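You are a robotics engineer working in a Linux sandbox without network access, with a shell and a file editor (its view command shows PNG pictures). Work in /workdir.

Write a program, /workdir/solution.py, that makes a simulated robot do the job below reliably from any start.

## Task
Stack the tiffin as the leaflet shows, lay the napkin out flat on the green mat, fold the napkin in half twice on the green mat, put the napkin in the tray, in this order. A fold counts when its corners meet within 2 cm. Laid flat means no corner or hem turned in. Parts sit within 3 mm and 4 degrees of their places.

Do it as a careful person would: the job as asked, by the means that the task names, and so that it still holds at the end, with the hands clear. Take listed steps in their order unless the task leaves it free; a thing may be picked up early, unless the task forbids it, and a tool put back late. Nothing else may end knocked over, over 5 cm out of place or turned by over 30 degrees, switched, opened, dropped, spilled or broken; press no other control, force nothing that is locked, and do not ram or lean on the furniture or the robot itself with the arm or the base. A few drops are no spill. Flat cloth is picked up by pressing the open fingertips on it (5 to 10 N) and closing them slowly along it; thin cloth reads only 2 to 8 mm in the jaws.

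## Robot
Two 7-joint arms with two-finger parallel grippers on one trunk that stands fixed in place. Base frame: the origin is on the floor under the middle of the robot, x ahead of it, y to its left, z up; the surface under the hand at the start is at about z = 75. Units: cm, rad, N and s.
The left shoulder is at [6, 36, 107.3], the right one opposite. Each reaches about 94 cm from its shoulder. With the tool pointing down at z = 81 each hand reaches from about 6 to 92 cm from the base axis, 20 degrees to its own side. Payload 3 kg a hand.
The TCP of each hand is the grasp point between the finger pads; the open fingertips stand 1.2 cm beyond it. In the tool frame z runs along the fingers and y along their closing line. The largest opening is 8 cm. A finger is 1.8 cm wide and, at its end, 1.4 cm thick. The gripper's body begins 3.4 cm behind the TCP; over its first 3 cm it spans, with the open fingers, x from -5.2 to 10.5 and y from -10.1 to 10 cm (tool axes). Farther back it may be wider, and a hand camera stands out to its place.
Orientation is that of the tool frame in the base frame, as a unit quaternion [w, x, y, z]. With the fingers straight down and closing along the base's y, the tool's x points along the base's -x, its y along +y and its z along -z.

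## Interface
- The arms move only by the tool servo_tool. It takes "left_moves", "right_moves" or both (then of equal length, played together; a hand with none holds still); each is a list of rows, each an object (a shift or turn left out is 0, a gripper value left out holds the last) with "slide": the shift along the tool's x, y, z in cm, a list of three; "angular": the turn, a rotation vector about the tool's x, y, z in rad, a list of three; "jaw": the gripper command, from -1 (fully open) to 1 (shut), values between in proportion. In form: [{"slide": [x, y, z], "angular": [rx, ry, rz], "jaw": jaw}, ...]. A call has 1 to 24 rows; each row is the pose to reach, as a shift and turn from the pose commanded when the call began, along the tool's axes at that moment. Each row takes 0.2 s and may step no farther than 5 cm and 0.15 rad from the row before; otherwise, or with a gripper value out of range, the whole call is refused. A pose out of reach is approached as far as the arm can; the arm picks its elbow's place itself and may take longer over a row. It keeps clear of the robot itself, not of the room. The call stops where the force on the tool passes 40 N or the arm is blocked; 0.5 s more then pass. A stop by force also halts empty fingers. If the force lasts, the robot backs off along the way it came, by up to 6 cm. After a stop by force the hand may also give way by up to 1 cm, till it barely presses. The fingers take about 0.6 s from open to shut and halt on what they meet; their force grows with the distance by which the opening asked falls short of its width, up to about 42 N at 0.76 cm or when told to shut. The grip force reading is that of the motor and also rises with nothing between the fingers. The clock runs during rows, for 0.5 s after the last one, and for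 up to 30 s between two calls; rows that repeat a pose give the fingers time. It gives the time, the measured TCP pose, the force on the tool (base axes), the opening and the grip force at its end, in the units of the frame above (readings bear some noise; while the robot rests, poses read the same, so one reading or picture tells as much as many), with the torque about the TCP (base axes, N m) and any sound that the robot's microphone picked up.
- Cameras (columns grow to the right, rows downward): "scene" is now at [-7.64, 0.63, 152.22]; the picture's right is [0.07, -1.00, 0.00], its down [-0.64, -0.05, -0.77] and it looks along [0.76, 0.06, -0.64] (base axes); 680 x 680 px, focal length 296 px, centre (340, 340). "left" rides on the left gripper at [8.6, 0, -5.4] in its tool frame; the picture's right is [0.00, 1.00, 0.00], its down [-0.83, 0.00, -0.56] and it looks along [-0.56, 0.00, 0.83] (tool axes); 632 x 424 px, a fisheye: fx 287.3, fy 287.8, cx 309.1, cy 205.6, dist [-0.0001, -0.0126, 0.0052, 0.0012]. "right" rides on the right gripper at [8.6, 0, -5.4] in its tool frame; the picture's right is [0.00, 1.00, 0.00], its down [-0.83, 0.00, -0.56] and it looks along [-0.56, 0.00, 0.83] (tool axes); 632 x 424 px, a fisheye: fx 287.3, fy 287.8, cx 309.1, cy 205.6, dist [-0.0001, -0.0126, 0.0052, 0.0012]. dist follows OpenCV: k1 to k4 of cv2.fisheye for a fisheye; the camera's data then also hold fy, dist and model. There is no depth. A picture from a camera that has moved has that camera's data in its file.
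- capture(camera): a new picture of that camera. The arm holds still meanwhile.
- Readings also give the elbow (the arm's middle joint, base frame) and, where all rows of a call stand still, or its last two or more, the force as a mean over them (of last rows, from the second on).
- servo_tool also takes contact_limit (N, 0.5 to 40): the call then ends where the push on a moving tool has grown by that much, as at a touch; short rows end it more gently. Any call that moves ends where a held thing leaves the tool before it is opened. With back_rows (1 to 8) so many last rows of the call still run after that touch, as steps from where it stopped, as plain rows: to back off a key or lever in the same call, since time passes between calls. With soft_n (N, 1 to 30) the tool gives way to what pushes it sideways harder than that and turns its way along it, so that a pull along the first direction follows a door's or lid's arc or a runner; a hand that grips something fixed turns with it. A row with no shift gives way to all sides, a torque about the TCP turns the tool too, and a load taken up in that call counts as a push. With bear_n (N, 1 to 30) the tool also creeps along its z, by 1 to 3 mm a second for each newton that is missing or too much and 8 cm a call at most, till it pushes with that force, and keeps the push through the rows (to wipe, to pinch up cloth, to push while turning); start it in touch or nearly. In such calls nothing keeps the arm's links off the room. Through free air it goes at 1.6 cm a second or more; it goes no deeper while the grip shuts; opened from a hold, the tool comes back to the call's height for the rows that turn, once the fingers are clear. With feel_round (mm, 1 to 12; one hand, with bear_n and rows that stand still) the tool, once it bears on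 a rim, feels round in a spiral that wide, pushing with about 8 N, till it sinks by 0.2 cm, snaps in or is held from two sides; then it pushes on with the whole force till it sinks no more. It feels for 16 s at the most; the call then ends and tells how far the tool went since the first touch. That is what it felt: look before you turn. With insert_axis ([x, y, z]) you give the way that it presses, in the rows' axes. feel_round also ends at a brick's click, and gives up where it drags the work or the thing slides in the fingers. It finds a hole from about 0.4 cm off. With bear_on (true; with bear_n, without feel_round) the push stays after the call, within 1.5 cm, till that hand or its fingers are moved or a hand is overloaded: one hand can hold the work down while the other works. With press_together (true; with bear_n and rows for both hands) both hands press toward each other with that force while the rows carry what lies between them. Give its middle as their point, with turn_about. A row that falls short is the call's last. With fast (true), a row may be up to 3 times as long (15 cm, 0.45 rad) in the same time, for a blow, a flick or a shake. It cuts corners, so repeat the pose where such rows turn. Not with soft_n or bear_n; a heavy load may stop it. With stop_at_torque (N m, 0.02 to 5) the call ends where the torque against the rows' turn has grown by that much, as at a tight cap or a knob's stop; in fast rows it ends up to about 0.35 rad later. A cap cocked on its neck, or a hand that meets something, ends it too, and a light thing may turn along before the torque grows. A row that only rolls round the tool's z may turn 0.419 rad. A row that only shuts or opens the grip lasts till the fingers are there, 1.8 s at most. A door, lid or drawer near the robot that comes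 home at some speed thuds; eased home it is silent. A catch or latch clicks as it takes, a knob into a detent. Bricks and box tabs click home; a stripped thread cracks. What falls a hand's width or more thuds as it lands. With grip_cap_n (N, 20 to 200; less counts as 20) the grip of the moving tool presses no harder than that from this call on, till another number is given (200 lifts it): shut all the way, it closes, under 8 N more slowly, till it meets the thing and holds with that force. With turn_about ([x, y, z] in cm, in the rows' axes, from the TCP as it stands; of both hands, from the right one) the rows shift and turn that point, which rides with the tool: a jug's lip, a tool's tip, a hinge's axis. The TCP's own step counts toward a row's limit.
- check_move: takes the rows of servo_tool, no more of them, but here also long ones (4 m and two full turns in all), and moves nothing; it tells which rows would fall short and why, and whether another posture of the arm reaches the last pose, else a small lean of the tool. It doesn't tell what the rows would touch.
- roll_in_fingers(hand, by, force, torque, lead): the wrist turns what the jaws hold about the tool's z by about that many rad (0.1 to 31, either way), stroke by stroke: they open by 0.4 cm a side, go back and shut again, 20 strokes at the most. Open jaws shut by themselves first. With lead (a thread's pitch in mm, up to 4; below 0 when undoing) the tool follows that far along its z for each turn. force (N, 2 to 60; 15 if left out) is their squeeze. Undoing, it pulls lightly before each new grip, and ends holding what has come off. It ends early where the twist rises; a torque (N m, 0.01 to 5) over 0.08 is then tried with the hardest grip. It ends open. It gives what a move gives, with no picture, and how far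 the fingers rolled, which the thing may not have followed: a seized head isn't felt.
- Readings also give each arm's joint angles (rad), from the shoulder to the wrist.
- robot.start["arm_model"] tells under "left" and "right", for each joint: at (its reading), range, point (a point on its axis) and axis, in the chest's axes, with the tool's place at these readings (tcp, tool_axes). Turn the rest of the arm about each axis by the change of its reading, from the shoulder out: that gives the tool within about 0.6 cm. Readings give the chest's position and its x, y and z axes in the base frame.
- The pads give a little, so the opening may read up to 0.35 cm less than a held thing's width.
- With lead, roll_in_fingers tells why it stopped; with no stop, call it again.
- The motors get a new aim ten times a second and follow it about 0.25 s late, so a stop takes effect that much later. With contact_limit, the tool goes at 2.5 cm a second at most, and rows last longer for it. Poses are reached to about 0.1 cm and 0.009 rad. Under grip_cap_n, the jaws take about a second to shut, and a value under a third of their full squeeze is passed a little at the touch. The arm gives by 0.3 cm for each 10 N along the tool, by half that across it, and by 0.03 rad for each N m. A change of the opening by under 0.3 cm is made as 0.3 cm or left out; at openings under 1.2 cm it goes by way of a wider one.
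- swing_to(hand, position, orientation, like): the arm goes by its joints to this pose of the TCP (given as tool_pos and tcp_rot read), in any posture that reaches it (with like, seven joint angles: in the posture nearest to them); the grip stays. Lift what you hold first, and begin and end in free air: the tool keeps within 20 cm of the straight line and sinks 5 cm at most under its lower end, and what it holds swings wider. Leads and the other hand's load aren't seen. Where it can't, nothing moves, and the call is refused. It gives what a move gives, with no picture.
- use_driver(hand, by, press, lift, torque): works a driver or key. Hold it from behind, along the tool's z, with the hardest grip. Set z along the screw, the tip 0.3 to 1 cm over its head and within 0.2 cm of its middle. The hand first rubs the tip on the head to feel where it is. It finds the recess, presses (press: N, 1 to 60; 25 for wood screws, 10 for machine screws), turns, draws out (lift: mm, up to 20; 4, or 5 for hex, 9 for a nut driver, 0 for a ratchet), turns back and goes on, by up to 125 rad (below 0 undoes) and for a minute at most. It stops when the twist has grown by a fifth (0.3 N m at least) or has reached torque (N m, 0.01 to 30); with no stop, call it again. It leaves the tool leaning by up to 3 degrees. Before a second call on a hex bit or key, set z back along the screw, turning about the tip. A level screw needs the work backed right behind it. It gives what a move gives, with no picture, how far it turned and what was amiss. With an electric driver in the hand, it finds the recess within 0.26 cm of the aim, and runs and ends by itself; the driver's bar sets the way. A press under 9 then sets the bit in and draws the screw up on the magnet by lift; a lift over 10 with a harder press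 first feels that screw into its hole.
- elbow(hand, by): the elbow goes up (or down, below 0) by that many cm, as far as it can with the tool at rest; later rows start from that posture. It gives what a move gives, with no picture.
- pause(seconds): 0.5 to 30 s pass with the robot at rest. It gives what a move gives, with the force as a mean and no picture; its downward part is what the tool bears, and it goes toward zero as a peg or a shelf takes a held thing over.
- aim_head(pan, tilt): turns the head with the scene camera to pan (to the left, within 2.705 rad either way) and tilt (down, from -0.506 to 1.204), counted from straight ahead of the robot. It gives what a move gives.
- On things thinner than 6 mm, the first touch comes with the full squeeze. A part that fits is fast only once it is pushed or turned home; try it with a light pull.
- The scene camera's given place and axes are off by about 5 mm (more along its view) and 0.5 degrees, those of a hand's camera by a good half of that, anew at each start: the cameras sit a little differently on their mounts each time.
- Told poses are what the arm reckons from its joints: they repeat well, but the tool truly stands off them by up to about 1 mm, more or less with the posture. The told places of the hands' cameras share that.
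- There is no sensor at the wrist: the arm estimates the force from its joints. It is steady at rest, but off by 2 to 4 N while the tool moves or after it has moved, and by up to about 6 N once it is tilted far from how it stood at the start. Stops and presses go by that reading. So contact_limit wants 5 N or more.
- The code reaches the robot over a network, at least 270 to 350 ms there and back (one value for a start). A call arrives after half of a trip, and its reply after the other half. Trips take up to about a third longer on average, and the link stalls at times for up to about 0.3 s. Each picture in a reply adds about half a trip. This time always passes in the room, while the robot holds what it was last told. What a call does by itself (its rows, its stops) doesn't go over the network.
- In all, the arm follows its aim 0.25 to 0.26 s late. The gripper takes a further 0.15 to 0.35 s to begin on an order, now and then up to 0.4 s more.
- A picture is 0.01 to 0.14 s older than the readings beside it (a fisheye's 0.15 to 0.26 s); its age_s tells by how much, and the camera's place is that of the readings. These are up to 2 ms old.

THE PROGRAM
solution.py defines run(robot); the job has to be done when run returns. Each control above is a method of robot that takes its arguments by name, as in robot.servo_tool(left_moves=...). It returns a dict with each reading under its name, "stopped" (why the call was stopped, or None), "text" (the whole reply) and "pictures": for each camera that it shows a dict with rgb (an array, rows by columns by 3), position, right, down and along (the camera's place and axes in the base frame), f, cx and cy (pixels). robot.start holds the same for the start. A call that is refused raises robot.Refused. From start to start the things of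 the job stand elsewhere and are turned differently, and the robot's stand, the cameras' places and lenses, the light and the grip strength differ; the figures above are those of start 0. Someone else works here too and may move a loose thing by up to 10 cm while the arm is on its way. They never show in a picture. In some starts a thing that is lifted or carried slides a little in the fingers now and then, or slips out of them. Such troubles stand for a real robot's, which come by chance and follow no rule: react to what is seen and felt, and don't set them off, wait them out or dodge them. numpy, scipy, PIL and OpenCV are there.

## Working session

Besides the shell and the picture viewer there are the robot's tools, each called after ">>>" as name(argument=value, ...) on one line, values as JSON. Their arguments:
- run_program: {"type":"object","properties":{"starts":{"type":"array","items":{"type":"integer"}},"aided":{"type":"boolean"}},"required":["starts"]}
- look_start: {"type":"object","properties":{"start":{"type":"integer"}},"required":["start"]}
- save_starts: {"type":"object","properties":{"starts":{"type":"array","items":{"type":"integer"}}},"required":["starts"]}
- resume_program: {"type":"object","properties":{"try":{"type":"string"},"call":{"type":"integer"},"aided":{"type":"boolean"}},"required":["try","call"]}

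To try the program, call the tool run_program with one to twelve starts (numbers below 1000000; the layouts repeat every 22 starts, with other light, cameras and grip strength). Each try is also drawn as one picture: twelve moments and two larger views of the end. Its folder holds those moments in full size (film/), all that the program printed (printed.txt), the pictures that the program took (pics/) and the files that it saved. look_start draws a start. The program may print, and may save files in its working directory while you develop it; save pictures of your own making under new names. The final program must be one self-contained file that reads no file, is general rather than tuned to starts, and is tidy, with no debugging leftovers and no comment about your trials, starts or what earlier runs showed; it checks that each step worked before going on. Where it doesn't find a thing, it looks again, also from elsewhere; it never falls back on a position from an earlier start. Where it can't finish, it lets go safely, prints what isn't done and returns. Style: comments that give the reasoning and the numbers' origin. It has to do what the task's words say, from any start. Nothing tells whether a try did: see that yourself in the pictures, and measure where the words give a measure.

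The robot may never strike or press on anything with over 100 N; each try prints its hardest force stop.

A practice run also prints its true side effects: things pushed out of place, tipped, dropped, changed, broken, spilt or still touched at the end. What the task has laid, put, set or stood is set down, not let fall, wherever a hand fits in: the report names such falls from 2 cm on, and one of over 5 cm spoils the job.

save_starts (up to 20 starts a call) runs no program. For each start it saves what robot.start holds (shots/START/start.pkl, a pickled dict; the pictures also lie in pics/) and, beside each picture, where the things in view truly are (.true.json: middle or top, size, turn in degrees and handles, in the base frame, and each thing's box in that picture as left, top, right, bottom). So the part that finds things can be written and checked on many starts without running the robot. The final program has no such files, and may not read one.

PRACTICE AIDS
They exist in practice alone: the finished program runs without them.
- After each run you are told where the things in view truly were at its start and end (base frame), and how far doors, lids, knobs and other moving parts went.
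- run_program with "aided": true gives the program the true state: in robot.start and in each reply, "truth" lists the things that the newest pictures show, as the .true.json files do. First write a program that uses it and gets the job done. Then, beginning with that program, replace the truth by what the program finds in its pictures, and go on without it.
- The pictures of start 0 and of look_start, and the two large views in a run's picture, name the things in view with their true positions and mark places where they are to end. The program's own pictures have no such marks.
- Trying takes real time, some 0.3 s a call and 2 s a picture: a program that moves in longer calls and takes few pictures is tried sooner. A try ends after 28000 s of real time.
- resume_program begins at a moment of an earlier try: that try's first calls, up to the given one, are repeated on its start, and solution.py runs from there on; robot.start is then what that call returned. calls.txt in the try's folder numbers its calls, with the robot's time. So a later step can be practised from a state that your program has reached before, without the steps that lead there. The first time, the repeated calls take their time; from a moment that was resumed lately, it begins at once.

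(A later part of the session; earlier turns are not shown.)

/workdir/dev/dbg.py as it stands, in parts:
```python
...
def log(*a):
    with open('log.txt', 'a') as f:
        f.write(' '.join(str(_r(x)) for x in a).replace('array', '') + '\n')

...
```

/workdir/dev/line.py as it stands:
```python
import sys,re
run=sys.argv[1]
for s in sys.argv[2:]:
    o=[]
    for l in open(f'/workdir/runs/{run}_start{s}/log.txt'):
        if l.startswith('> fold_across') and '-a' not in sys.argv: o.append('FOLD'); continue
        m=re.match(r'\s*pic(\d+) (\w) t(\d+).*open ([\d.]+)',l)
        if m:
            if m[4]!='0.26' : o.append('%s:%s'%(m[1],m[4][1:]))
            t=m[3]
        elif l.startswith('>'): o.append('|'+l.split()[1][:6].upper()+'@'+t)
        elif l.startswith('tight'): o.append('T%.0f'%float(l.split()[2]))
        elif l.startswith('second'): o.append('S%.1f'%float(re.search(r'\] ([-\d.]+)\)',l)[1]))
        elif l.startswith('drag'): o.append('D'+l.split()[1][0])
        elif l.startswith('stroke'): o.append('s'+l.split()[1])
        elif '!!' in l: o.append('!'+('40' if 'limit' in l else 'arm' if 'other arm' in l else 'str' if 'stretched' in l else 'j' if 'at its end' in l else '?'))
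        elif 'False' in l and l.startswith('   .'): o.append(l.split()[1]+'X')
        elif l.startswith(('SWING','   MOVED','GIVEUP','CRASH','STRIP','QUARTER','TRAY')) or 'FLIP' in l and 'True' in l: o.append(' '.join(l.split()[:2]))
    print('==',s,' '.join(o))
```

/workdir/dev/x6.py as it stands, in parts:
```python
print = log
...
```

```bash
cd /workdir; sed -i "s/elif l.startswith('stroke'): o.append('s'+l.split()\[1\])/elif l.startswith(('stroke','ease')): o.append(l[0]+l.split()[1])/; s/o.append('D'+l.split()\[1\]\[0\])/o.append('D')/" dev/line.py; python3 dev/line.py 073 120 121 123 124 125 126 127 128 130 131 155 173 | cut -c1-900
cat > dev/f2.py <<'E'
import sys,re,glob,numpy as np
np.set_printoptions(suppress=True,precision=1,linewidth=200)
def cs(l): return np.array([[float(v) for v in p.split(',')] for p in l.split()[3:7]])
def f(p): return ','.join('%.1f'%v for v in p)
for d in sorted(sum((glob.glob(f'/workdir/runs/{r}_start*') for r in sys.argv[1:]),[])):
    L=[re.sub(r' +',' ',l).strip() for l in open(d+'/log.txt')]
    last=None; names=None
    for l in L:
        if l.startswith('pic'): last=cs(l); pic=l.split()[0][3:]; top=l.split()[10]
        if l.startswith('square'): sq=l.split('] [')[1].split(']')[0]
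        if l.startswith('> fold_across'):
            c=last; o=np.argsort(c[:,0]); n=sorted(o[:2],key=lambda i:c[i,1]); fa=sorted(o[2:],key=lambda i:c[i,1]); names=[n[0],fa[0],fa[1],n[1]]; flat=c[names]
            u=(flat[1]+flat[2]-flat[0]-flat[3])[:2]/2; v=(flat[2]+flat[3]-flat[0]-flat[1])[:2]/2
            print('==',d.split('_start')[-1],'flat p'+pic,'z(NR,FR,FL,NL)',flat[:,2],'shear %.1f'%(u@v/np.linalg.norm(v)),'gaps(NL,NR,FR,FL)',sq)
        if names is None: continue
        c=last[names]
        if l.startswith('strip'): print('  strip p'+pic,'top-bot R',f(c[1]-c[0]),'L',f(c[2]-c[3]),'| Q',l[l.index('] [')+2:].rsplit('[',1)[0])
        if l.startswith('drag'): print('    ',l)
        sp='xy %.1f 3d %.1f top %s | '%(np.linalg.norm(c[:,None,:2]-c[:,:2],axis=-1).max(),np.linalg.norm(c[:,None]-c,axis=-1).max(),top)+' '.join(f(p) for p in c-[*c[0,:2],0])
        if l.startswith('quarter'): print('  quart p'+pic,sp,'| Q',l[l.index('] [')+2:])
        if l.startswith('laid'): print('  tray  p'+pic,sp,'| Q',l[l.index('] [')+2:l.rindex('(')])
        if l.startswith(('STRIP','QUARTER','TRAY')): print('    ',l)
E
python3 dev/f2.py 073 | cut -c1-260
```

```text
== 120 |OPEN_U@54 12:.37 S0.9 T30 13:.47 S0.9 T25 14:.54 |TURN_O@190 |OPEN_U@190 15:.27 16:.3 17:.3 |OPEN_U@239 18:.29 S0.9 T21 19:.33 20:.38 21:.38 |OPEN_U@344 22:.36 S0.7 T25 23:.43 S0.8 T20 24:.74 |TURN_O@479 !40 !arm T23 25:.95 e28 s14 26:.94 |TURN_O@602 T23 27:.95 GIVEUP time
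== 121 |OPEN_U@55 12:.38 S0.7 !40 T25 13:.41 14:.46 |OPEN_U@155 15:.39 S0.6 T20 16:.74 17:.75 18:.75 |TURN_O@261 T22 19:.94 s14 s32 e41 20:.96 FOLD 21:.49 D 22:.51 D 23:.54 STRIP REJECTED 24:.54 |FOLD_A@514 25:.37 D 26:.38 QUARTER REJECTED 27:.38 28:.38 GIVEUP time
== 123 |OPEN_U@57 12:.36 S0.9 T30 13:.43 S0.6 T20 14:.68 |TURN_O@201 |OPEN_U@201 gatherX 15:.68 |TURN_O@230 |OPEN_U@230 16:.35 S0.4 T28 17:.38 S0.8 !arm T21 18:.79 |TURN_O@373 T21 19:.96 s0 20:.94 |TURN_O@476 T23 21:.95 e28 s0 s14 s8 22:.93 s31 e42 s38 23:.94 GIVEUP time
== 124 |OPEN_U@56 12:.32 S0.9 T30 13:.45 S0.9 gatherX 14:.46 |OPEN_U@179 15:.22 S0.0 T21 16:.41 17:.48 |OPEN_U@278 18:.42 S0.0 T23 19:.81 20:.82 |TURN_O@381 !40 T23 21:.95 s0 s14 22:.95 |TURN_O@505 T23 23:.97 e42 24:.97 FOLD 25:.5 GIVEUP time
== 125 |OPEN_U@53 12:.29 S0.5 T28 13:.45 S0.9 gatherX 14:.47 |OPEN_U@172 15:.27 S0.0 T22 16:.44 17:.46 |OPEN_U@267 18:.22 S0.0 T23 19:.43 20:.46 |OPEN_U@365 21:.29 S0.0 T24 22:.45 23:.48 |OPEN_U@470 24:.41 S0.0 T29 25:.38 26:.47 27:.47 |OPEN_U@572 28:.37 S0.4 T21 !arm !arm layX 29:.35 GIVEUP time
== 126 |OPEN_U@55 12:.33 S0.7 gatherX 13:.35 14:.35 |OPEN_U@124 15:.43 S0.6 T30 16:.43 S0.9 !? T30 layX 17:.21 |OPEN_U@270 18:.35 S0.0 T21 19:.32 20:.33 21:.33 |OPEN_U@376 22:.4 S0.4 T22 23:.78 24:.81 |TURN_O@479 T22 25:.83 s42 s36 s31 s21 s14 26:.83 s33 e27 s31 s32 s43 s25 27:.83 s35 28:.82 GIVEUP time
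== 127 |OPEN_U@55 12:.39 S0.5 T22 13:.67 14:.69 |TURN_O@158 !40 T23 MOVED tiffin 15:.94 e28 s14 16:.95 e29 17:.95 |TURN_O@303 !? T23 layX 18:.28 |OPEN_U@357 19:.42 S0.8 T30 20:.43 S0.6 T24 21:.82 |TURN_O@495 T21 22:.95 e28 s40 23:.94 |TURN_O@624 T23 MOVED tiffin 24:.96 GIVEUP time
== 128 |OPEN_U@58 12:.29 S0.9 T25 13:.75 14:.77 |TURN_O@163 |OPEN_U@163 15:.34 S0.0 T25 16:.67 17:.71 |TURN_O@268 |OPEN_U@268 18:.43 S0.9 T22 19:.82 20:.85 |TURN_O@373 T23 21:.94 s14 e42 22:.95 FOLD 23:.49 D 24:.49 D 25:.5 |FOLD_A@608 26:.27 D 27:.27 GIVEUP time
== 130 |OPEN_U@55 12:.4 S0.8 T23 13:.72 14:.75 |TURN_O@154 T23 15:.97 e30 s14 16:.94 s33 |TURN_O@270 T22 17:.97 FOLD 18:.5 D 19:.5 D 20:.5 |FOLD_A@465 D QUARTER REJECTED |PUT_IN@569 25:.34 26:.34 27:.34 TRAY False 28:.34 GIVEUP time
== 131 |OPEN_U@54 12:.3 S0.9 T30 13:.35 S0.5 T23 14:.78 |TURN_O@193 |OPEN_U@193 15:.37 S0.3 T24 16:.38 17:.41 18:.41 |OPEN_U@291 19:.23 20:.24 21:.24 |OPEN_U@341 22:.21 23:.27 24:.27 |OPEN_U@393 25:.42 S0.4 T30 26:.33 S0.9 gatherX 27:.34 |OPEN_U@508 28:.3 S0.3 T24 29:.51 S0.9 T27 30:.35 31:.35 GIVEUP time
== 155 |OPEN_U@53 12:.31 S0.8 T27 13:.37 S0.7 T23 14:.93 |TURN_O@190 T23 15:.94 s31 s35 16:.93 FOLD 17:.5 |FOLD_A@372 18:.27 D 19:.27 |PUT_IN@467 20:.27 21:.32 22:.32 TRAY False 23:.32 |OPEN_U@524 24:.33 25:.36 26:.36 |OPEN_U@575 27:.44 S0.7 T24 28:.62 29:.66 GIVEUP time
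== 173 |OPEN_U@58 FLIP left 12:.46 S0.9 T24 13:.64 14:.66 |TURN_O@161 T22 15:.96 e28 s14 16:.95 |TURN_O@286 !40 T23 17:.96 FOLD 18:.5 D 19:.51 D 20:.52 STRIP REJECTED 21:.52 |FOLD_A@495 22:.28 D 23:.27 QUARTER REJECTED 24:.27 |PUT_IN@598 25:.27 !40 26:.33 27:.33 TRAY False 28:.33 GIVEUP time
== 121 flat p20 z(NR,FR,FL,NL) [0.1 0.7 0.8 0.4] shear -0.4 gaps(NL,NR,FR,FL) 0.79 0.6 0.69 1.03
  strip p21 top-bot R 1.3,0.3,0.4 L 0.3,-1.0,0.8 | Q [26.63 12.43 26.96 12.27] [0.05 0.15 0.31 1.76] 0.32 S 1.0 -2.36 
     drag 1.66
  strip p22 top-bot R 4.0,1.9,-0.6 L -0.7,0.8,1.2 | Q [27.37 14.64 28.78 11.52] [0.04 0.5 2.03 1.56] 1.08 S 1.0 -3.47 
     drag 2.77
  strip p23 top-bot R 6.8,4.6,-0.8 L -1.2,2.8,1.2 | Q [29.09 15.07 26.23 13.45] [0.54 1.17 0.15 1.76] 2.14 S 0.9 -0.17 
     STRIP REJECTED
  quart p25 xy 23.0 3d 23.0 top 2.9 | 0.0,0.0,1.5 7.7,5.8,0.5 4.9,2.7,0.1 4.3,22.6,0.1 | Q [17.01 16.76 18.26 12.85] [0.79 2.13 1.11 0.14] 1.43 S 0.7 5.19 [-0.54 -0.05 -0.84 0.37 -4.17 -3.09]
     drag [3.71 3.19]
  quart p26 xy 24.3 3d 24.3 top 2.8 | 0.0,0.0,1.5 7.8,5.8,0.1 8.6,6.5,-0.1 3.6,24.0,0.1 | Q [16.73 19.36 16.87 12.64] [0.57 2.56 0.96 0.46] 2.12 S 0.55 2.92 [-1.48 -2.51 -1.78 -2.09 -1.58 0.34]
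     QUARTER REJECTED
== 124 flat p24 z(NR,FR,FL,NL) [0.3 1.4 0.3 0.4] shear -0.3 gaps(NL,NR,FR,FL) 0.22 0.38 0.38 0.79
  strip p25 top-bot R -0.8,-0.3,1.2 L 0.1,-1.0,0.7 | Q [26.97 13.22 27.58 13.42] [0.19 0.12 0.71 0.58] 0.27 S 1.0 -0.47 
== 128 flat p22 z(NR,FR,FL,NL) [0.1 0.8 0.6 0.1] shear -1.0 gaps(NL,NR,FR,FL) 0.58 1.28 0. 1.02
  strip p23 top-bot R 0.5,-0.4,1.1 L 0.2,-0.4,0.7 | Q [26.37 13.45 26.87 12.66] [0.77 0.24 0. 0.46] 0.2 S 0.97 0.07 
     drag -0.77
  strip p24 top-bot R 0.2,-0.5,0.6 L 0.6,-0.6,0.7 | Q [26.38 13.63 27.47 12.22] [0.36 0.35 0.06 0.53] 0.13 S 0.97 -0.06 
     drag -0.64
  strip p25 top-bot R 0.2,-1.0,0.4 L 1.1,-1.0,0.7 | Q [26.48 13.47 27.91 12.1 ] [0.15 0.28 0.12 0.82] 0.24 S 0.98 -0.3 
  quart p26 xy 1.2 3d 1.2 top 1.4 | 0.0,0.0,0.4 0.0,-0.8,0.5 0.4,-1.1,0.7 0.0,-0.5,1.3 | Q [12.92 13.93 13.36 11.99] [0.05 0.58 0.18 0.23] 0.46 S 1.0 0.81 [-0.26 -0.12 -0.56 0.18 -0.52 0.62]
     drag [ 0.24 -0.6 ]
  quart p27 xy 1.3 3d 1.4 top 1.5 | 0.0,0.0,0.3 0.0,-0.8,0.5 0.4,-1.2,0.6 0.1,-0.8,1.4 | Q [12.88 14.14 12.87 12.19] [0.06 0.77 0.2 0.09] 0.54 S 1.0 0.55 [-0.25 -0.29 -0.55 0.01 -0.46 0.02]
== 130 flat p17 z(NR,FR,FL,NL) [0.8 1.  0.5 0.1] shear 1.4 gaps(NL,NR,FR,FL) 0.63 0.49 0.35 0.3 
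  strip p18 top-bot R -0.2,1.8,1.8 L 0.2,0.3,0.4 | Q [26.64 13.25 27.43 13.27] [0.2 0.13 0.91 0.38] 0.53 S 1.0 -1.31 
     drag 0.61
  strip p19 top-bot R 0.0,2.1,1.9 L 0.1,0.8,0.1 | Q [26.68 12.76 27.77 13.55] [0.03 0.12 0.74 0.38] 0.73 S 1.0 -1.21 
     drag 0.51
  strip p20 top-bot R 0.2,2.5,2.0 L 0.0,1.1,-0.1 | Q [26.64 12.69 28.16 13.49] [0.06 0.22 0.92 0.42] 0.79 S 1.0 -1.22 
  quart p21 xy 3.3 3d 3.3 top 2.8 | 0.0,0.0,0.1 1.0,2.4,0.1 -0.5,-0.2,0.9 0.9,2.8,1.2 | Q [13.43 12.53 14.47 13.72] [1.26 0.15 1.5 1.2 ] 0.35 S 0.93 2.87 [0.31 1. 0.01 2.23 0.02 2.87]
     drag [ 0.08 -1.79]
  quart p22 xy 3.8 3d 3.8 top 3.0 | 0.0,0.0,0.1 0.9,2.1,0.1 -0.4,-1.5,0.3 0.9,1.1,1.2 | Q [13.65 12.28 14.9 13.41] [0.89 0.29 1.74 0.08] 0.47 S 0.94 3.74 [ 0.32 2.52 0.02 3.74 -0.02 2.72]
     QUARTER REJECTED
  tray  p27 xy 22.4 3d 22.4 top 4.5 | 0.0,0.0,1.4 -10.5,-16.6,0.4 -12.1,-18.8,0.8 -10.4,-17.6,0.6 | Q [18.01 13.97 21.68 10.3 ] [1.48 1.65 1. 0.31] 2.18 S 0.98 [5.68 5.2 ] 
     TRAY False
== 155 flat p16 z(NR,FR,FL,NL) [0.1 0.4 0.9 0.7] shear -0.8 gaps(NL,NR,FR,FL) 0.41 0. 0.35 0.32
  strip p17 top-bot R 0.3,-0.5,0.3 L 0.4,-1.1,1.5 | Q [26.45 12.71 27.7 13.19] [0.13 0.22 0.07 0.37] 0.58 S 1.0 -0.65 
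  quart p18 xy 0.9 3d 1.2 top 1.7 | 0.0,0.0,0.1 0.4,-0.2,0.2 -0.1,-0.2,0.3 -0.2,0.5,0.9 | Q [13.05 12.57 13.41 12.64] [0.24 0.12 0.23 0.19] 0.39 S 1.0 1.44 [ 0.25 -0.47 -0.05 0.17 -0.32 0.85]
     drag [ 0.39 -0.95]
  quart p19 xy 0.6 3d 1.1 top 1.8 | 0.0,0.0,0.1 0.5,-0.3,0.1 -0.1,-0.5,0.1 0.1,-0.1,1.1 | Q [12.92 12.46 13.05 12.54] [0.23 0.15 0.2 0.32] 0.37 S 1.0 0.71 [ 0.29 -0.37 -0.01 0.27 -0.02 0.24]
  tray  p22 xy 18.4 3d 18.4 top 4.4 | 0.0,0.0,2.1 -5.1,-17.6,0.4 -5.2,-17.6,0.4 -5.1,-17.4,1.3 | Q [17.72 13.94 19.22 10.87] [1.87 2.1 0.07 0.57] 2.3 S 0.95 [3.91 5.85] 
     TRAY False
== 173 flat p17 z(NR,FR,FL,NL) [1.2 0.3 2.  0.1] shear 0.2 gaps(NL,NR,FR,FL) 0.35 0.48 0.6 0.63
  strip p18 top-bot R 0.6,1.1,1.3 L -0.7,0.4,1.9 | Q [26.51 13.55 27.39 13.19] [0.23 0.19 0.69 0.79] 0.39 S 1.0 0.78 
     drag -1.48
  strip p19 top-bot R 0.2,-0.3,0.9 L 1.0,-1.0,1.9 | Q [26.95 13.79 27.82 12.85] [0.14 0.41 0.47 0.87] 0.54 S 1.0 0.5 
     drag -1.2
  strip p20 top-bot R -0.2,-1.2,0.8 L 2.2,-2.3,1.9 | Q [27.09 13.67 28.79 12.91] [0.14 0.38 0.53 1.7 ] 1.4 S 0.99 0.64 
     STRIP REJECTED
  quart p22 xy 3.4 3d 3.4 top 2.0 | 0.0,0.0,0.1 -0.1,-1.1,0.1 -0.6,-1.0,0.8 -1.8,1.8,0.8 | Q [13.51 13.65 14.72 12.84] [0.24 0.87 0.52 1.27] 0.28 S 0.86 2.97 [ 0.4 -0.31 0.1 -0.98 -1.1 1.74]
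     drag [ 1.27 -2.17]
  quart p23 xy 2.5 3d 2.5 top 2.2 | 0.0,0.0,0.1 0.2,-2.3,-0.1 0.4,-2.5,0.4 -0.6,-0.7,0.9 | Q [12.95 12.75 14.76 12.44] [0.17 0.1 0.13 1.47] 0.28 S 0.97 1.35 [-0.01 0.68 -0.31 0.02 -0.79 1.09]
     QUARTER REJECTED
  tray  p27 xy 16.0 3d 16.2 top 4.6 | 0.0,0.0,2.7 -12.8,-9.6,0.4 -12.2,-10.2,0.4 -11.8,-8.5,1.4 | Q [15.46 12.56 21.86 16.84] [1.26 1.55 0.13 3.57] 1.72 S 0.85 [4.97 0.81] 
     TRAY False
```

```bash
cd /workdir; ls; wc -l src/*.py dev/*.py; cat src/g_cloth.py
```

```text
dev
pics
runs
shots
solution.py
src
start0
v
   159 src/a_core.py
   225 src/b_camera.py
    69 src/c_find.py
   131 src/d_cell.py
   241 src/e_tiffin.py
   242 src/f_sight.py
   249 src/g_cloth.py
   418 src/h_napkin.py
    76 dev/aid.py
   144 dev/base.py
    19 dev/brief.py
    40 dev/cam.py
    15 dev/crop.py
    47 dev/dbg.py
    27 dev/e1.py
    47 dev/e2.py
    27 dev/e3.py
    23 dev/e4.py
    59 dev/e5.py
    24 dev/e6.py
    22 dev/e7.py
    24 dev/e8.py
    13 dev/e9.py
     8 dev/ed.py
    27 dev/est.py
    22 dev/f2.py
    19 dev/far.py
    24 dev/folds.py
     3 dev/ids.py
    16 dev/last2.py
    19 dev/line.py
    21 dev/m2.py
    14 dev/m3.py
    19 dev/m4.py
    13 dev/m5.py
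    14 dev/m6.py
    86 dev/mock.py
    63 dev/mockbase.py
    14 dev/mont.py
    88 dev/off.py
     9 dev/ov.py
   173 dev/prim.py
    14 dev/seq.py
    11 dev/t1.py
    16 dev/t10.py
    15 dev/t11.py
     5 dev/t12.py
     8 dev/t13.py
    15 dev/t14.py
     8 dev/t15.py
    13 dev/t16.py
    11 dev/t17.py
    22 dev/t2.py
    16 dev/t3.py
    13 dev/t4.py
    11 dev/t5.py
    25 dev/t6.py
    15 dev/t7.py
     8 dev/t8.py
    10 dev/t9.py
    15 dev/tif.py
    20 dev/tracks.py
    13 dev/x1.py
   116 dev/x10.py
    16 dev/x11.py
    35 dev/x12.py
    14 dev/x2.py
    13 dev/x3.py
    21 dev/x4.py
    33 dev/x5.py
    34 dev/x6.py
    33 dev/x7.py
    75 dev/x8.py
     7 dev/x9.py
    17 dev/y1.py
    16 dev/y2.py
    10 dev/z.py
  3717 total


# ---------------------------------------------------------------- handling cloth

AHEAD, LEFT = np.array([1.0, 0.0]), np.array([0.0, 1.0])
CLOTH = MAT + 0.15      # the height of fingertips that press on the napkin
SKIM = 0.028            # with this pitch one pad bears, and the other stands 1 to 2.5 mm higher


def by_pad(stance, spot, z, way, opening=0.0, pitch=0.0):
    """The pose that puts the tip of one pad at (spot, z) and the other pad `opening` farther along `way`.

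    The stance gives the yaw and a lean across the closing line; a pitch leans the fingers along `way`.
    """
    p = pose(spot, z + 0.9 * np.linalg.norm(stance[4:]), stance[3], stance[4:] + way * pitch)
    _, y, fingers = tool_axes(p).T
    p[:3] += y * np.sign(y[:2] @ way) * opening / 2 - fingers * 1.2
    return p


def leaning(hand, yaw, poses, most=0.55):
    """The stance at this yaw that leans the least, yet reaches all of `poses(stance)` or comes nearest to it.

    It leans across the closing line, so that both pads stay on the surface. Towards the camera it can
    lean by 0.28 only before that meets the table.
    """
    stance = pose((0, 0), 0, yaw)
    side = np.sign(heading(yaw) @ heading(azimuth(hand, poses(stance)[-1])))
    for lean in np.arange(0.0, min(most, 0.28 if side > 0 else most) + 0.01, 0.04):
        stance = pose((0, 0), 0, yaw, heading(yaw) * side * lean)
        if all(stretch(hand, p) < 70.0 for p in poses(stance)):
            break
    return stance


def within_reach(hand, xy, z, yaw):
    """A pose in free air, leaning away from the shoulder as far as the arm needs it."""
    for lean in np.arange(0.0, 0.8, 0.05):
        p = pose(xy, z, yaw, heading(azimuth(hand, xy)) * lean)
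        if stretch(hand, p) < 69.5:
            break
    return p


def aloft(hand, xy, z, yaw):
    """A pose for holding the napkin up. Near the robot the fingers lean back; else the upper arm would, and turn over."""
    for lean in np.arange(0.0, 0.56, 0.05):
        p = pose(xy, z, yaw, AHEAD * -lean)
        if stretch(hand, p) > 46.0:
            break
    return p if lean else within_reach(hand, xy, z, yaw)


def paired(hand, spot, z, way, opening=0.0, pitch=0.0):
    """A pose for working with both hands side by side, closing along `way`.

    Both cameras point to the right, away from the tiffin; near the robot the left wrist doesn't get quite round.
    """
    yaw = nearest_turn(bearing(way) + PI / 2, PI / 2, PI)
    if hand == 'left':
        yaw = min(yaw, azimuth(hand, spot) + 2.0)

    def poses(stance):
        return [by_pad(stance, spot, z, way, opening, pitch)]

    return poses(leaning(hand, yaw, poses))[0]


class Fingers:
    """Takes, lays and smooths cloth."""

    def __init__(self, cell):
        self.cell, self.arms = cell, cell.arms

    def stance(self, hands, way, poses, opening, ignore=()):
        """(hand, stance) that does best at closing along `way` in all of `poses(stance)`, or None."""
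        best, best_merit = None, -math.inf
        busy = min(hands, key=lambda hand: abs(self.arms.at[hand][1]))
        for hand, half_turns in itertools.product(hands, range(-2, 3)):
            yaw = nearest_turn(bearing(way) + PI / 2, 0, PI) + half_turns * PI
            leans = [pose((0, 0), 0, yaw, heading(yaw) * lean) for lean in (-0.3, -0.15, 0.15, 0.28)]
            # Near its shoulder the forearm hangs almost straight down; a lean would make the wrist flip.
            for stance in [leaning(hand, yaw, poses)] + leans * (stretch(hand, poses(leans[1])[0]) > 45):
                if all(reaches(hand, p) for p in poses(stance)):
                    gap = min(self.cell.clearance(p, opening, ignore) for p in poses(stance))
                    merit = min(gap, 1.2) - 4 * np.linalg.norm(stance[4:]) - 0.1 * abs(yaw - self.arms.at[hand][3]) \
                        - 0.9 * (hand != busy)
                    if gap > 0.3 and merit > best_merit:
                        best, best_merit = (hand, stance), merit
        return best

    def approach(self, over, opening, aside=(0.0, 0.0)):
        """Takes the hands to {hand: pose}, a little over the cloth: straight there if they are near, else from above.

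        A single hand may come down so far aside, and cover the rest of its way low over the table.
        """
        arms, hand = self.arms, next(iter(over))
        if all(dist(arms.at[hand][:2], p[:2]) < 15 and abs(arms.at[hand][3] - p[3]) < 0.1 and arms.at[hand][2] < 85
               for hand, p in over.items()) and (len(over) > 1 or self.cell.out_of_the_way(OTHER[hand])):
            return arms.move({hand: [shifted(arms.at[hand], z=p[2]), p] for hand, p in over.items()}, opening=opening)
        if len(over) > 1:
            for hand in filter(self.cell.twisted, over):
                self.cell.park(hand)
            return self.cell.fly(over, opening=opening)
        return self.cell.travel(hand, shifted(over[hand], aside), opening=opening) \
            and (not np.any(aside) or arms.go(hand, over[hand], step=3.0))

    def press(self, poses, opening, force, aside=(0.0, 0.0), slant=np.zeros(2)):
        """Sets the fingertips down in {hand: pose} and bears on them. False if they don't get there.

        Over the last 1.5 of their way down they move sideways by `slant`, which rolls a fold that way.
        """
        arms, hands, low = self.arms, list(poses), 0.5 if slant.any() else 1.2
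        if not self.approach({hand: shifted(p, -slant, p[2] + 5.0) for hand, p in poses.items()}, opening, aside):
            return False
        if arms.move({hand: [shifted(p, -slant, p[2] + 2.0), shifted(p, z=p[2] + low)] for hand, p in poses.items()},
                     step=1.0, contact_limit=8):
            arms.touch(hands, min(p[2] for p in poses.values()) - 0.8)
        return all(arms.at[hand][2] < p[2] + 3.0 for hand, p in poses.items()) \
            and arms.jaws(hands, None, None, None, bear_n=force)

    def gather(self, poses, opening, drifts, aside=(0.0, 0.0)):
        """Presses the open fingers on the cloth and shuts them slowly. True if every hand then holds some.

        A hand follows its drift by half of what it closes: so the pad on that side stays where it is.
        """
        arms = self.arms
        if not self.press(poses, opening, 7, aside):
            return False
        for _ in range(4):
            width = max(arms.width(hand) for hand in poses)
            widths = [*np.arange(width - 0.3, 1.3, -0.3)[:21], 0, 0, 0]
            if not arms.play({hand: [(shifted(arms.at[hand], drifts[hand] * (width - w) / 2 * (width > 1.3)), w) for w in widths]
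                              for hand in poses}, bear_n=7):
                arms.jaws(poses, None, None, None, None, bear_n=7)      # a stop takes the push off
            elif max(arms.width(hand) for hand in poses) < 0.6:
                break
        return all(arms.holds(hand) and arms.width(hand) < 2.0 for hand in poses)

    def hang_up(self, left, height, most=30.0):
        """Lifts what both hands hold, takes the left hand to that place and the right one beside it, and draws
        the cloth taut, which undoes the creases between them. Gives their span."""
        arms = self.arms
        arms.move({hand: [within_reach(hand, arms.at[hand][:2], MAT + 8.0, arms.at[hand][3]),
                          aloft(hand, arms.at[hand][:2], MAT + height, arms.at[hand][3])] for hand in HANDS}, step=3.0)
        start, line = dict(arms.at), arms.at['left'][:2] - arms.at['right'][:2]
        span, ways = max(np.linalg.norm(line), 19.5), {hand: [] for hand in HANDS}
        for share in (0.33, 0.67, 1.0):
            spot = start['left'][:2] + (left - start['left'][:2]) * share
            line_now = heading(bearing(line) + (PI / 2 - bearing(line)) * share) * span
            for hand, xy in zip(HANDS, (spot, spot - line_now)):
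                yaw = start[hand][3] + (paired(hand, xy, MAT + height, AHEAD)[3] - start[hand][3]) * share
                ways[hand].append(aloft(hand, xy, MAT + height, yaw))
        arms.move(ways, step=3.0)
        # A hem is taut at about 23. A diagonal goes on giving, and past 30 the napkin narrows to a rope.
        slack = arms.go('right', shifted(arms.at['right'], LEFT * min(span - most, 0.0)), step=0.35, contact_limit=5)
        print('tight', span, dist(arms.at['left'][:2], arms.at['right'][:2]), arms.reply['left_wrist_force'], arms.reply['right_wrist_force'])
        return dist(arms.at['left'][:2], arms.at['right'][:2]) - 0.7 * (not slack)

    def let_go(self, hand):
        self.arms.jaws([hand], 2.5, 4.5, 4.5)
        self.arms.rise([hand], TABLE + 12, step=2.5)

    def lay(self, poses_at, hang, run_up):
        """Lays what hangs `hang` below the fingertips, so that it trails out flat behind them.

        `poses_at(back, height, pitch)` gives {hand: pose} that far short of the end and over the surface.
        """
        arms = self.arms
        start = poses_at(hang + run_up, hang + 3.0, 0.0)
        arms.move({hand: [shifted(arms.at[hand], z=p[2]), p, p, p, p] for hand, p in start.items()}, step=2.5)
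        path = [poses_at(*point) for point in ((hang + run_up - 1.0, hang + 1.0, 0.0), (0.57 * hang, 0.48 * hang, 0.6),
                                               (3.0, 2.8, 0.9), (0.0, 1.3, 1.0))]
        return all(arms.holds(hand) for hand in start) \
            and arms.move({hand: [poses[hand] for poses in path] for hand in start}, step=1.5) \
            and all(arms.holds(hand) for hand in start)

    def sweep(self, poses_at, run, opening=4.5):
        """Lets go of what has been laid and tips the pleat that was held forward, with the trailing pad.

        `poses_at(ahead, height, opening)` gives {hand: pose} with that pad so far on and over the surface.
        """
        arms = self.arms
        path = [(poses_at(0.0, 1.5, w), w) for w in (1.5, (1.5 + opening) / 2, opening, opening, opening)]
        path += [(poses_at(ahead, 1.3, opening), None) for ahead in np.linspace(0, run, math.ceil(run / 0.8) + 1)[1:]]
        hands = list(path[0][0])
        arms.play({hand: [(poses[hand], w) for poses, w in path] for hand in hands})
        arms.touch(hands, min(arms.at[hand][2] for hand in hands) - 1.5)
        arms.jaws(hands, None, None, None, bear_n=6)
        lift = [poses_at(run - 0.3, 2.5, opening), poses_at(run - 2.0, 6.5, opening)]
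        arms.move({hand: [poses[hand] for poses in lift] for hand in hands}, step=2.0)

    def open_on(self, poses_at, first, last, slant=np.zeros(2)):
        """Sets the fingertips down and opens them from one width to another; `poses_at(opening)` gives {hand: pose}."""
        arms, start = self.arms, poses_at(first)
        if not self.press(start, first, 6, slant=slant):
            return False
        # The jaws follow their orders two rows later than the arm, so the arm gets its own that much later.
        widths = [*np.arange(max(first + 0.5, 1.3), last, 0.5), last, last, last]
        path = [poses_at(late) for late in [first, first] + widths]
        arms.play({hand: [(arms.at[hand] + poses[hand] - p, w) for poses, w in zip(path, widths)]
                   for hand, p in start.items()}, bear_n=6)
        arms.rise(start, max(p[2] for p in start.values()) + 4.3, step=1.5)
        return True

    def stroke(self, pin, way, first, last, pitch=0.0, z=CLOTH, slant=0.0):
        """Pins the cloth with one pad and strokes it along `way` with the other, from one opening to another.

        Level, the stroking pad draws a pleat out. With a slight pitch it skims over flat cloth,
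        so that it can't drag that along, and turns over only what lies folded back or stands up.
        """
        plan = self.stance(HANDS, way, lambda stance: [by_pad(stance, pin, z, way, w, pitch) for w in (first, last)], last)
        return bool(plan) and self.open_on(lambda w: {plan[0]: by_pad(plan[1], pin, z, way, w, pitch)}, first, last, way * slant)

    def dab(self, spot, way, opening, z, slant):
        """Presses a fold down with both pads. They come in at a slant, so that it rolls outwards and not back."""
        def poses(stance):
            return [by_pad(stance, spot - way * opening / 2, z, way, opening)]

        plan = self.stance(HANDS, way, poses, opening)
        if plan:
            self.press({plan[0]: poses(plan[1])[0]}, opening, 8, slant=slant)
            self.arms.rise([plan[0]], z + 5.8, step=1.5)

    def drag(self, spot, shift, z=CLOTH):
        """Bears on the cloth with the shut fingers and slides it along. False if no hand can."""
        for way in (AHEAD, LEFT, unit(AHEAD + LEFT), unit(AHEAD - LEFT)):
            def poses(stance):
                return [by_pad(stance, xy, z, way) for xy in (spot, spot + shift)]

            plan = self.stance(HANDS, way, poses, 0.0)
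            if plan and self.press({plan[0]: poses(plan[1])[0]}, 0.0, 5):
                self.arms.go(plan[0], shifted(self.arms.at[plan[0]], shift), step=0.6, bear_n=5)
                self.arms.rise([plan[0]], z + 5.5, step=1.5, opening=1.5)
                return True
        return False

    def put_down(self, hands=HANDS):
        """Lowers whatever the hands hold to the mat, lets go and takes them out of the way."""
        arms = self.arms
        for hand in sorted(hands, key=arms.holds):
            if arms.holds(hand) and arms.at[hand][2] > TABLE + 8 and not arms.holds(OTHER[hand]) or \
                    arms.holds(hand) and hand == 'left' and arms.at[hand][1] > self.cell.mat[1] + 12:
                low = pose(self.cell.mat[:2] - (12, 0), MAT + 3.0, azimuth(hand, self.cell.mat[:2]))
                arms.go(hand, within_reach(hand, arms.at[hand][:2], TABLE + 40, arms.at[hand][3]),
                        within_reach(hand, low[:2] + (12, 0), TABLE + 40, low[3]), low, step=3.0)
            if arms.holds(hand) or arms.at[hand][2] < TABLE + 8:
                self.let_go(hand)
            self.cell.park(hand)
```

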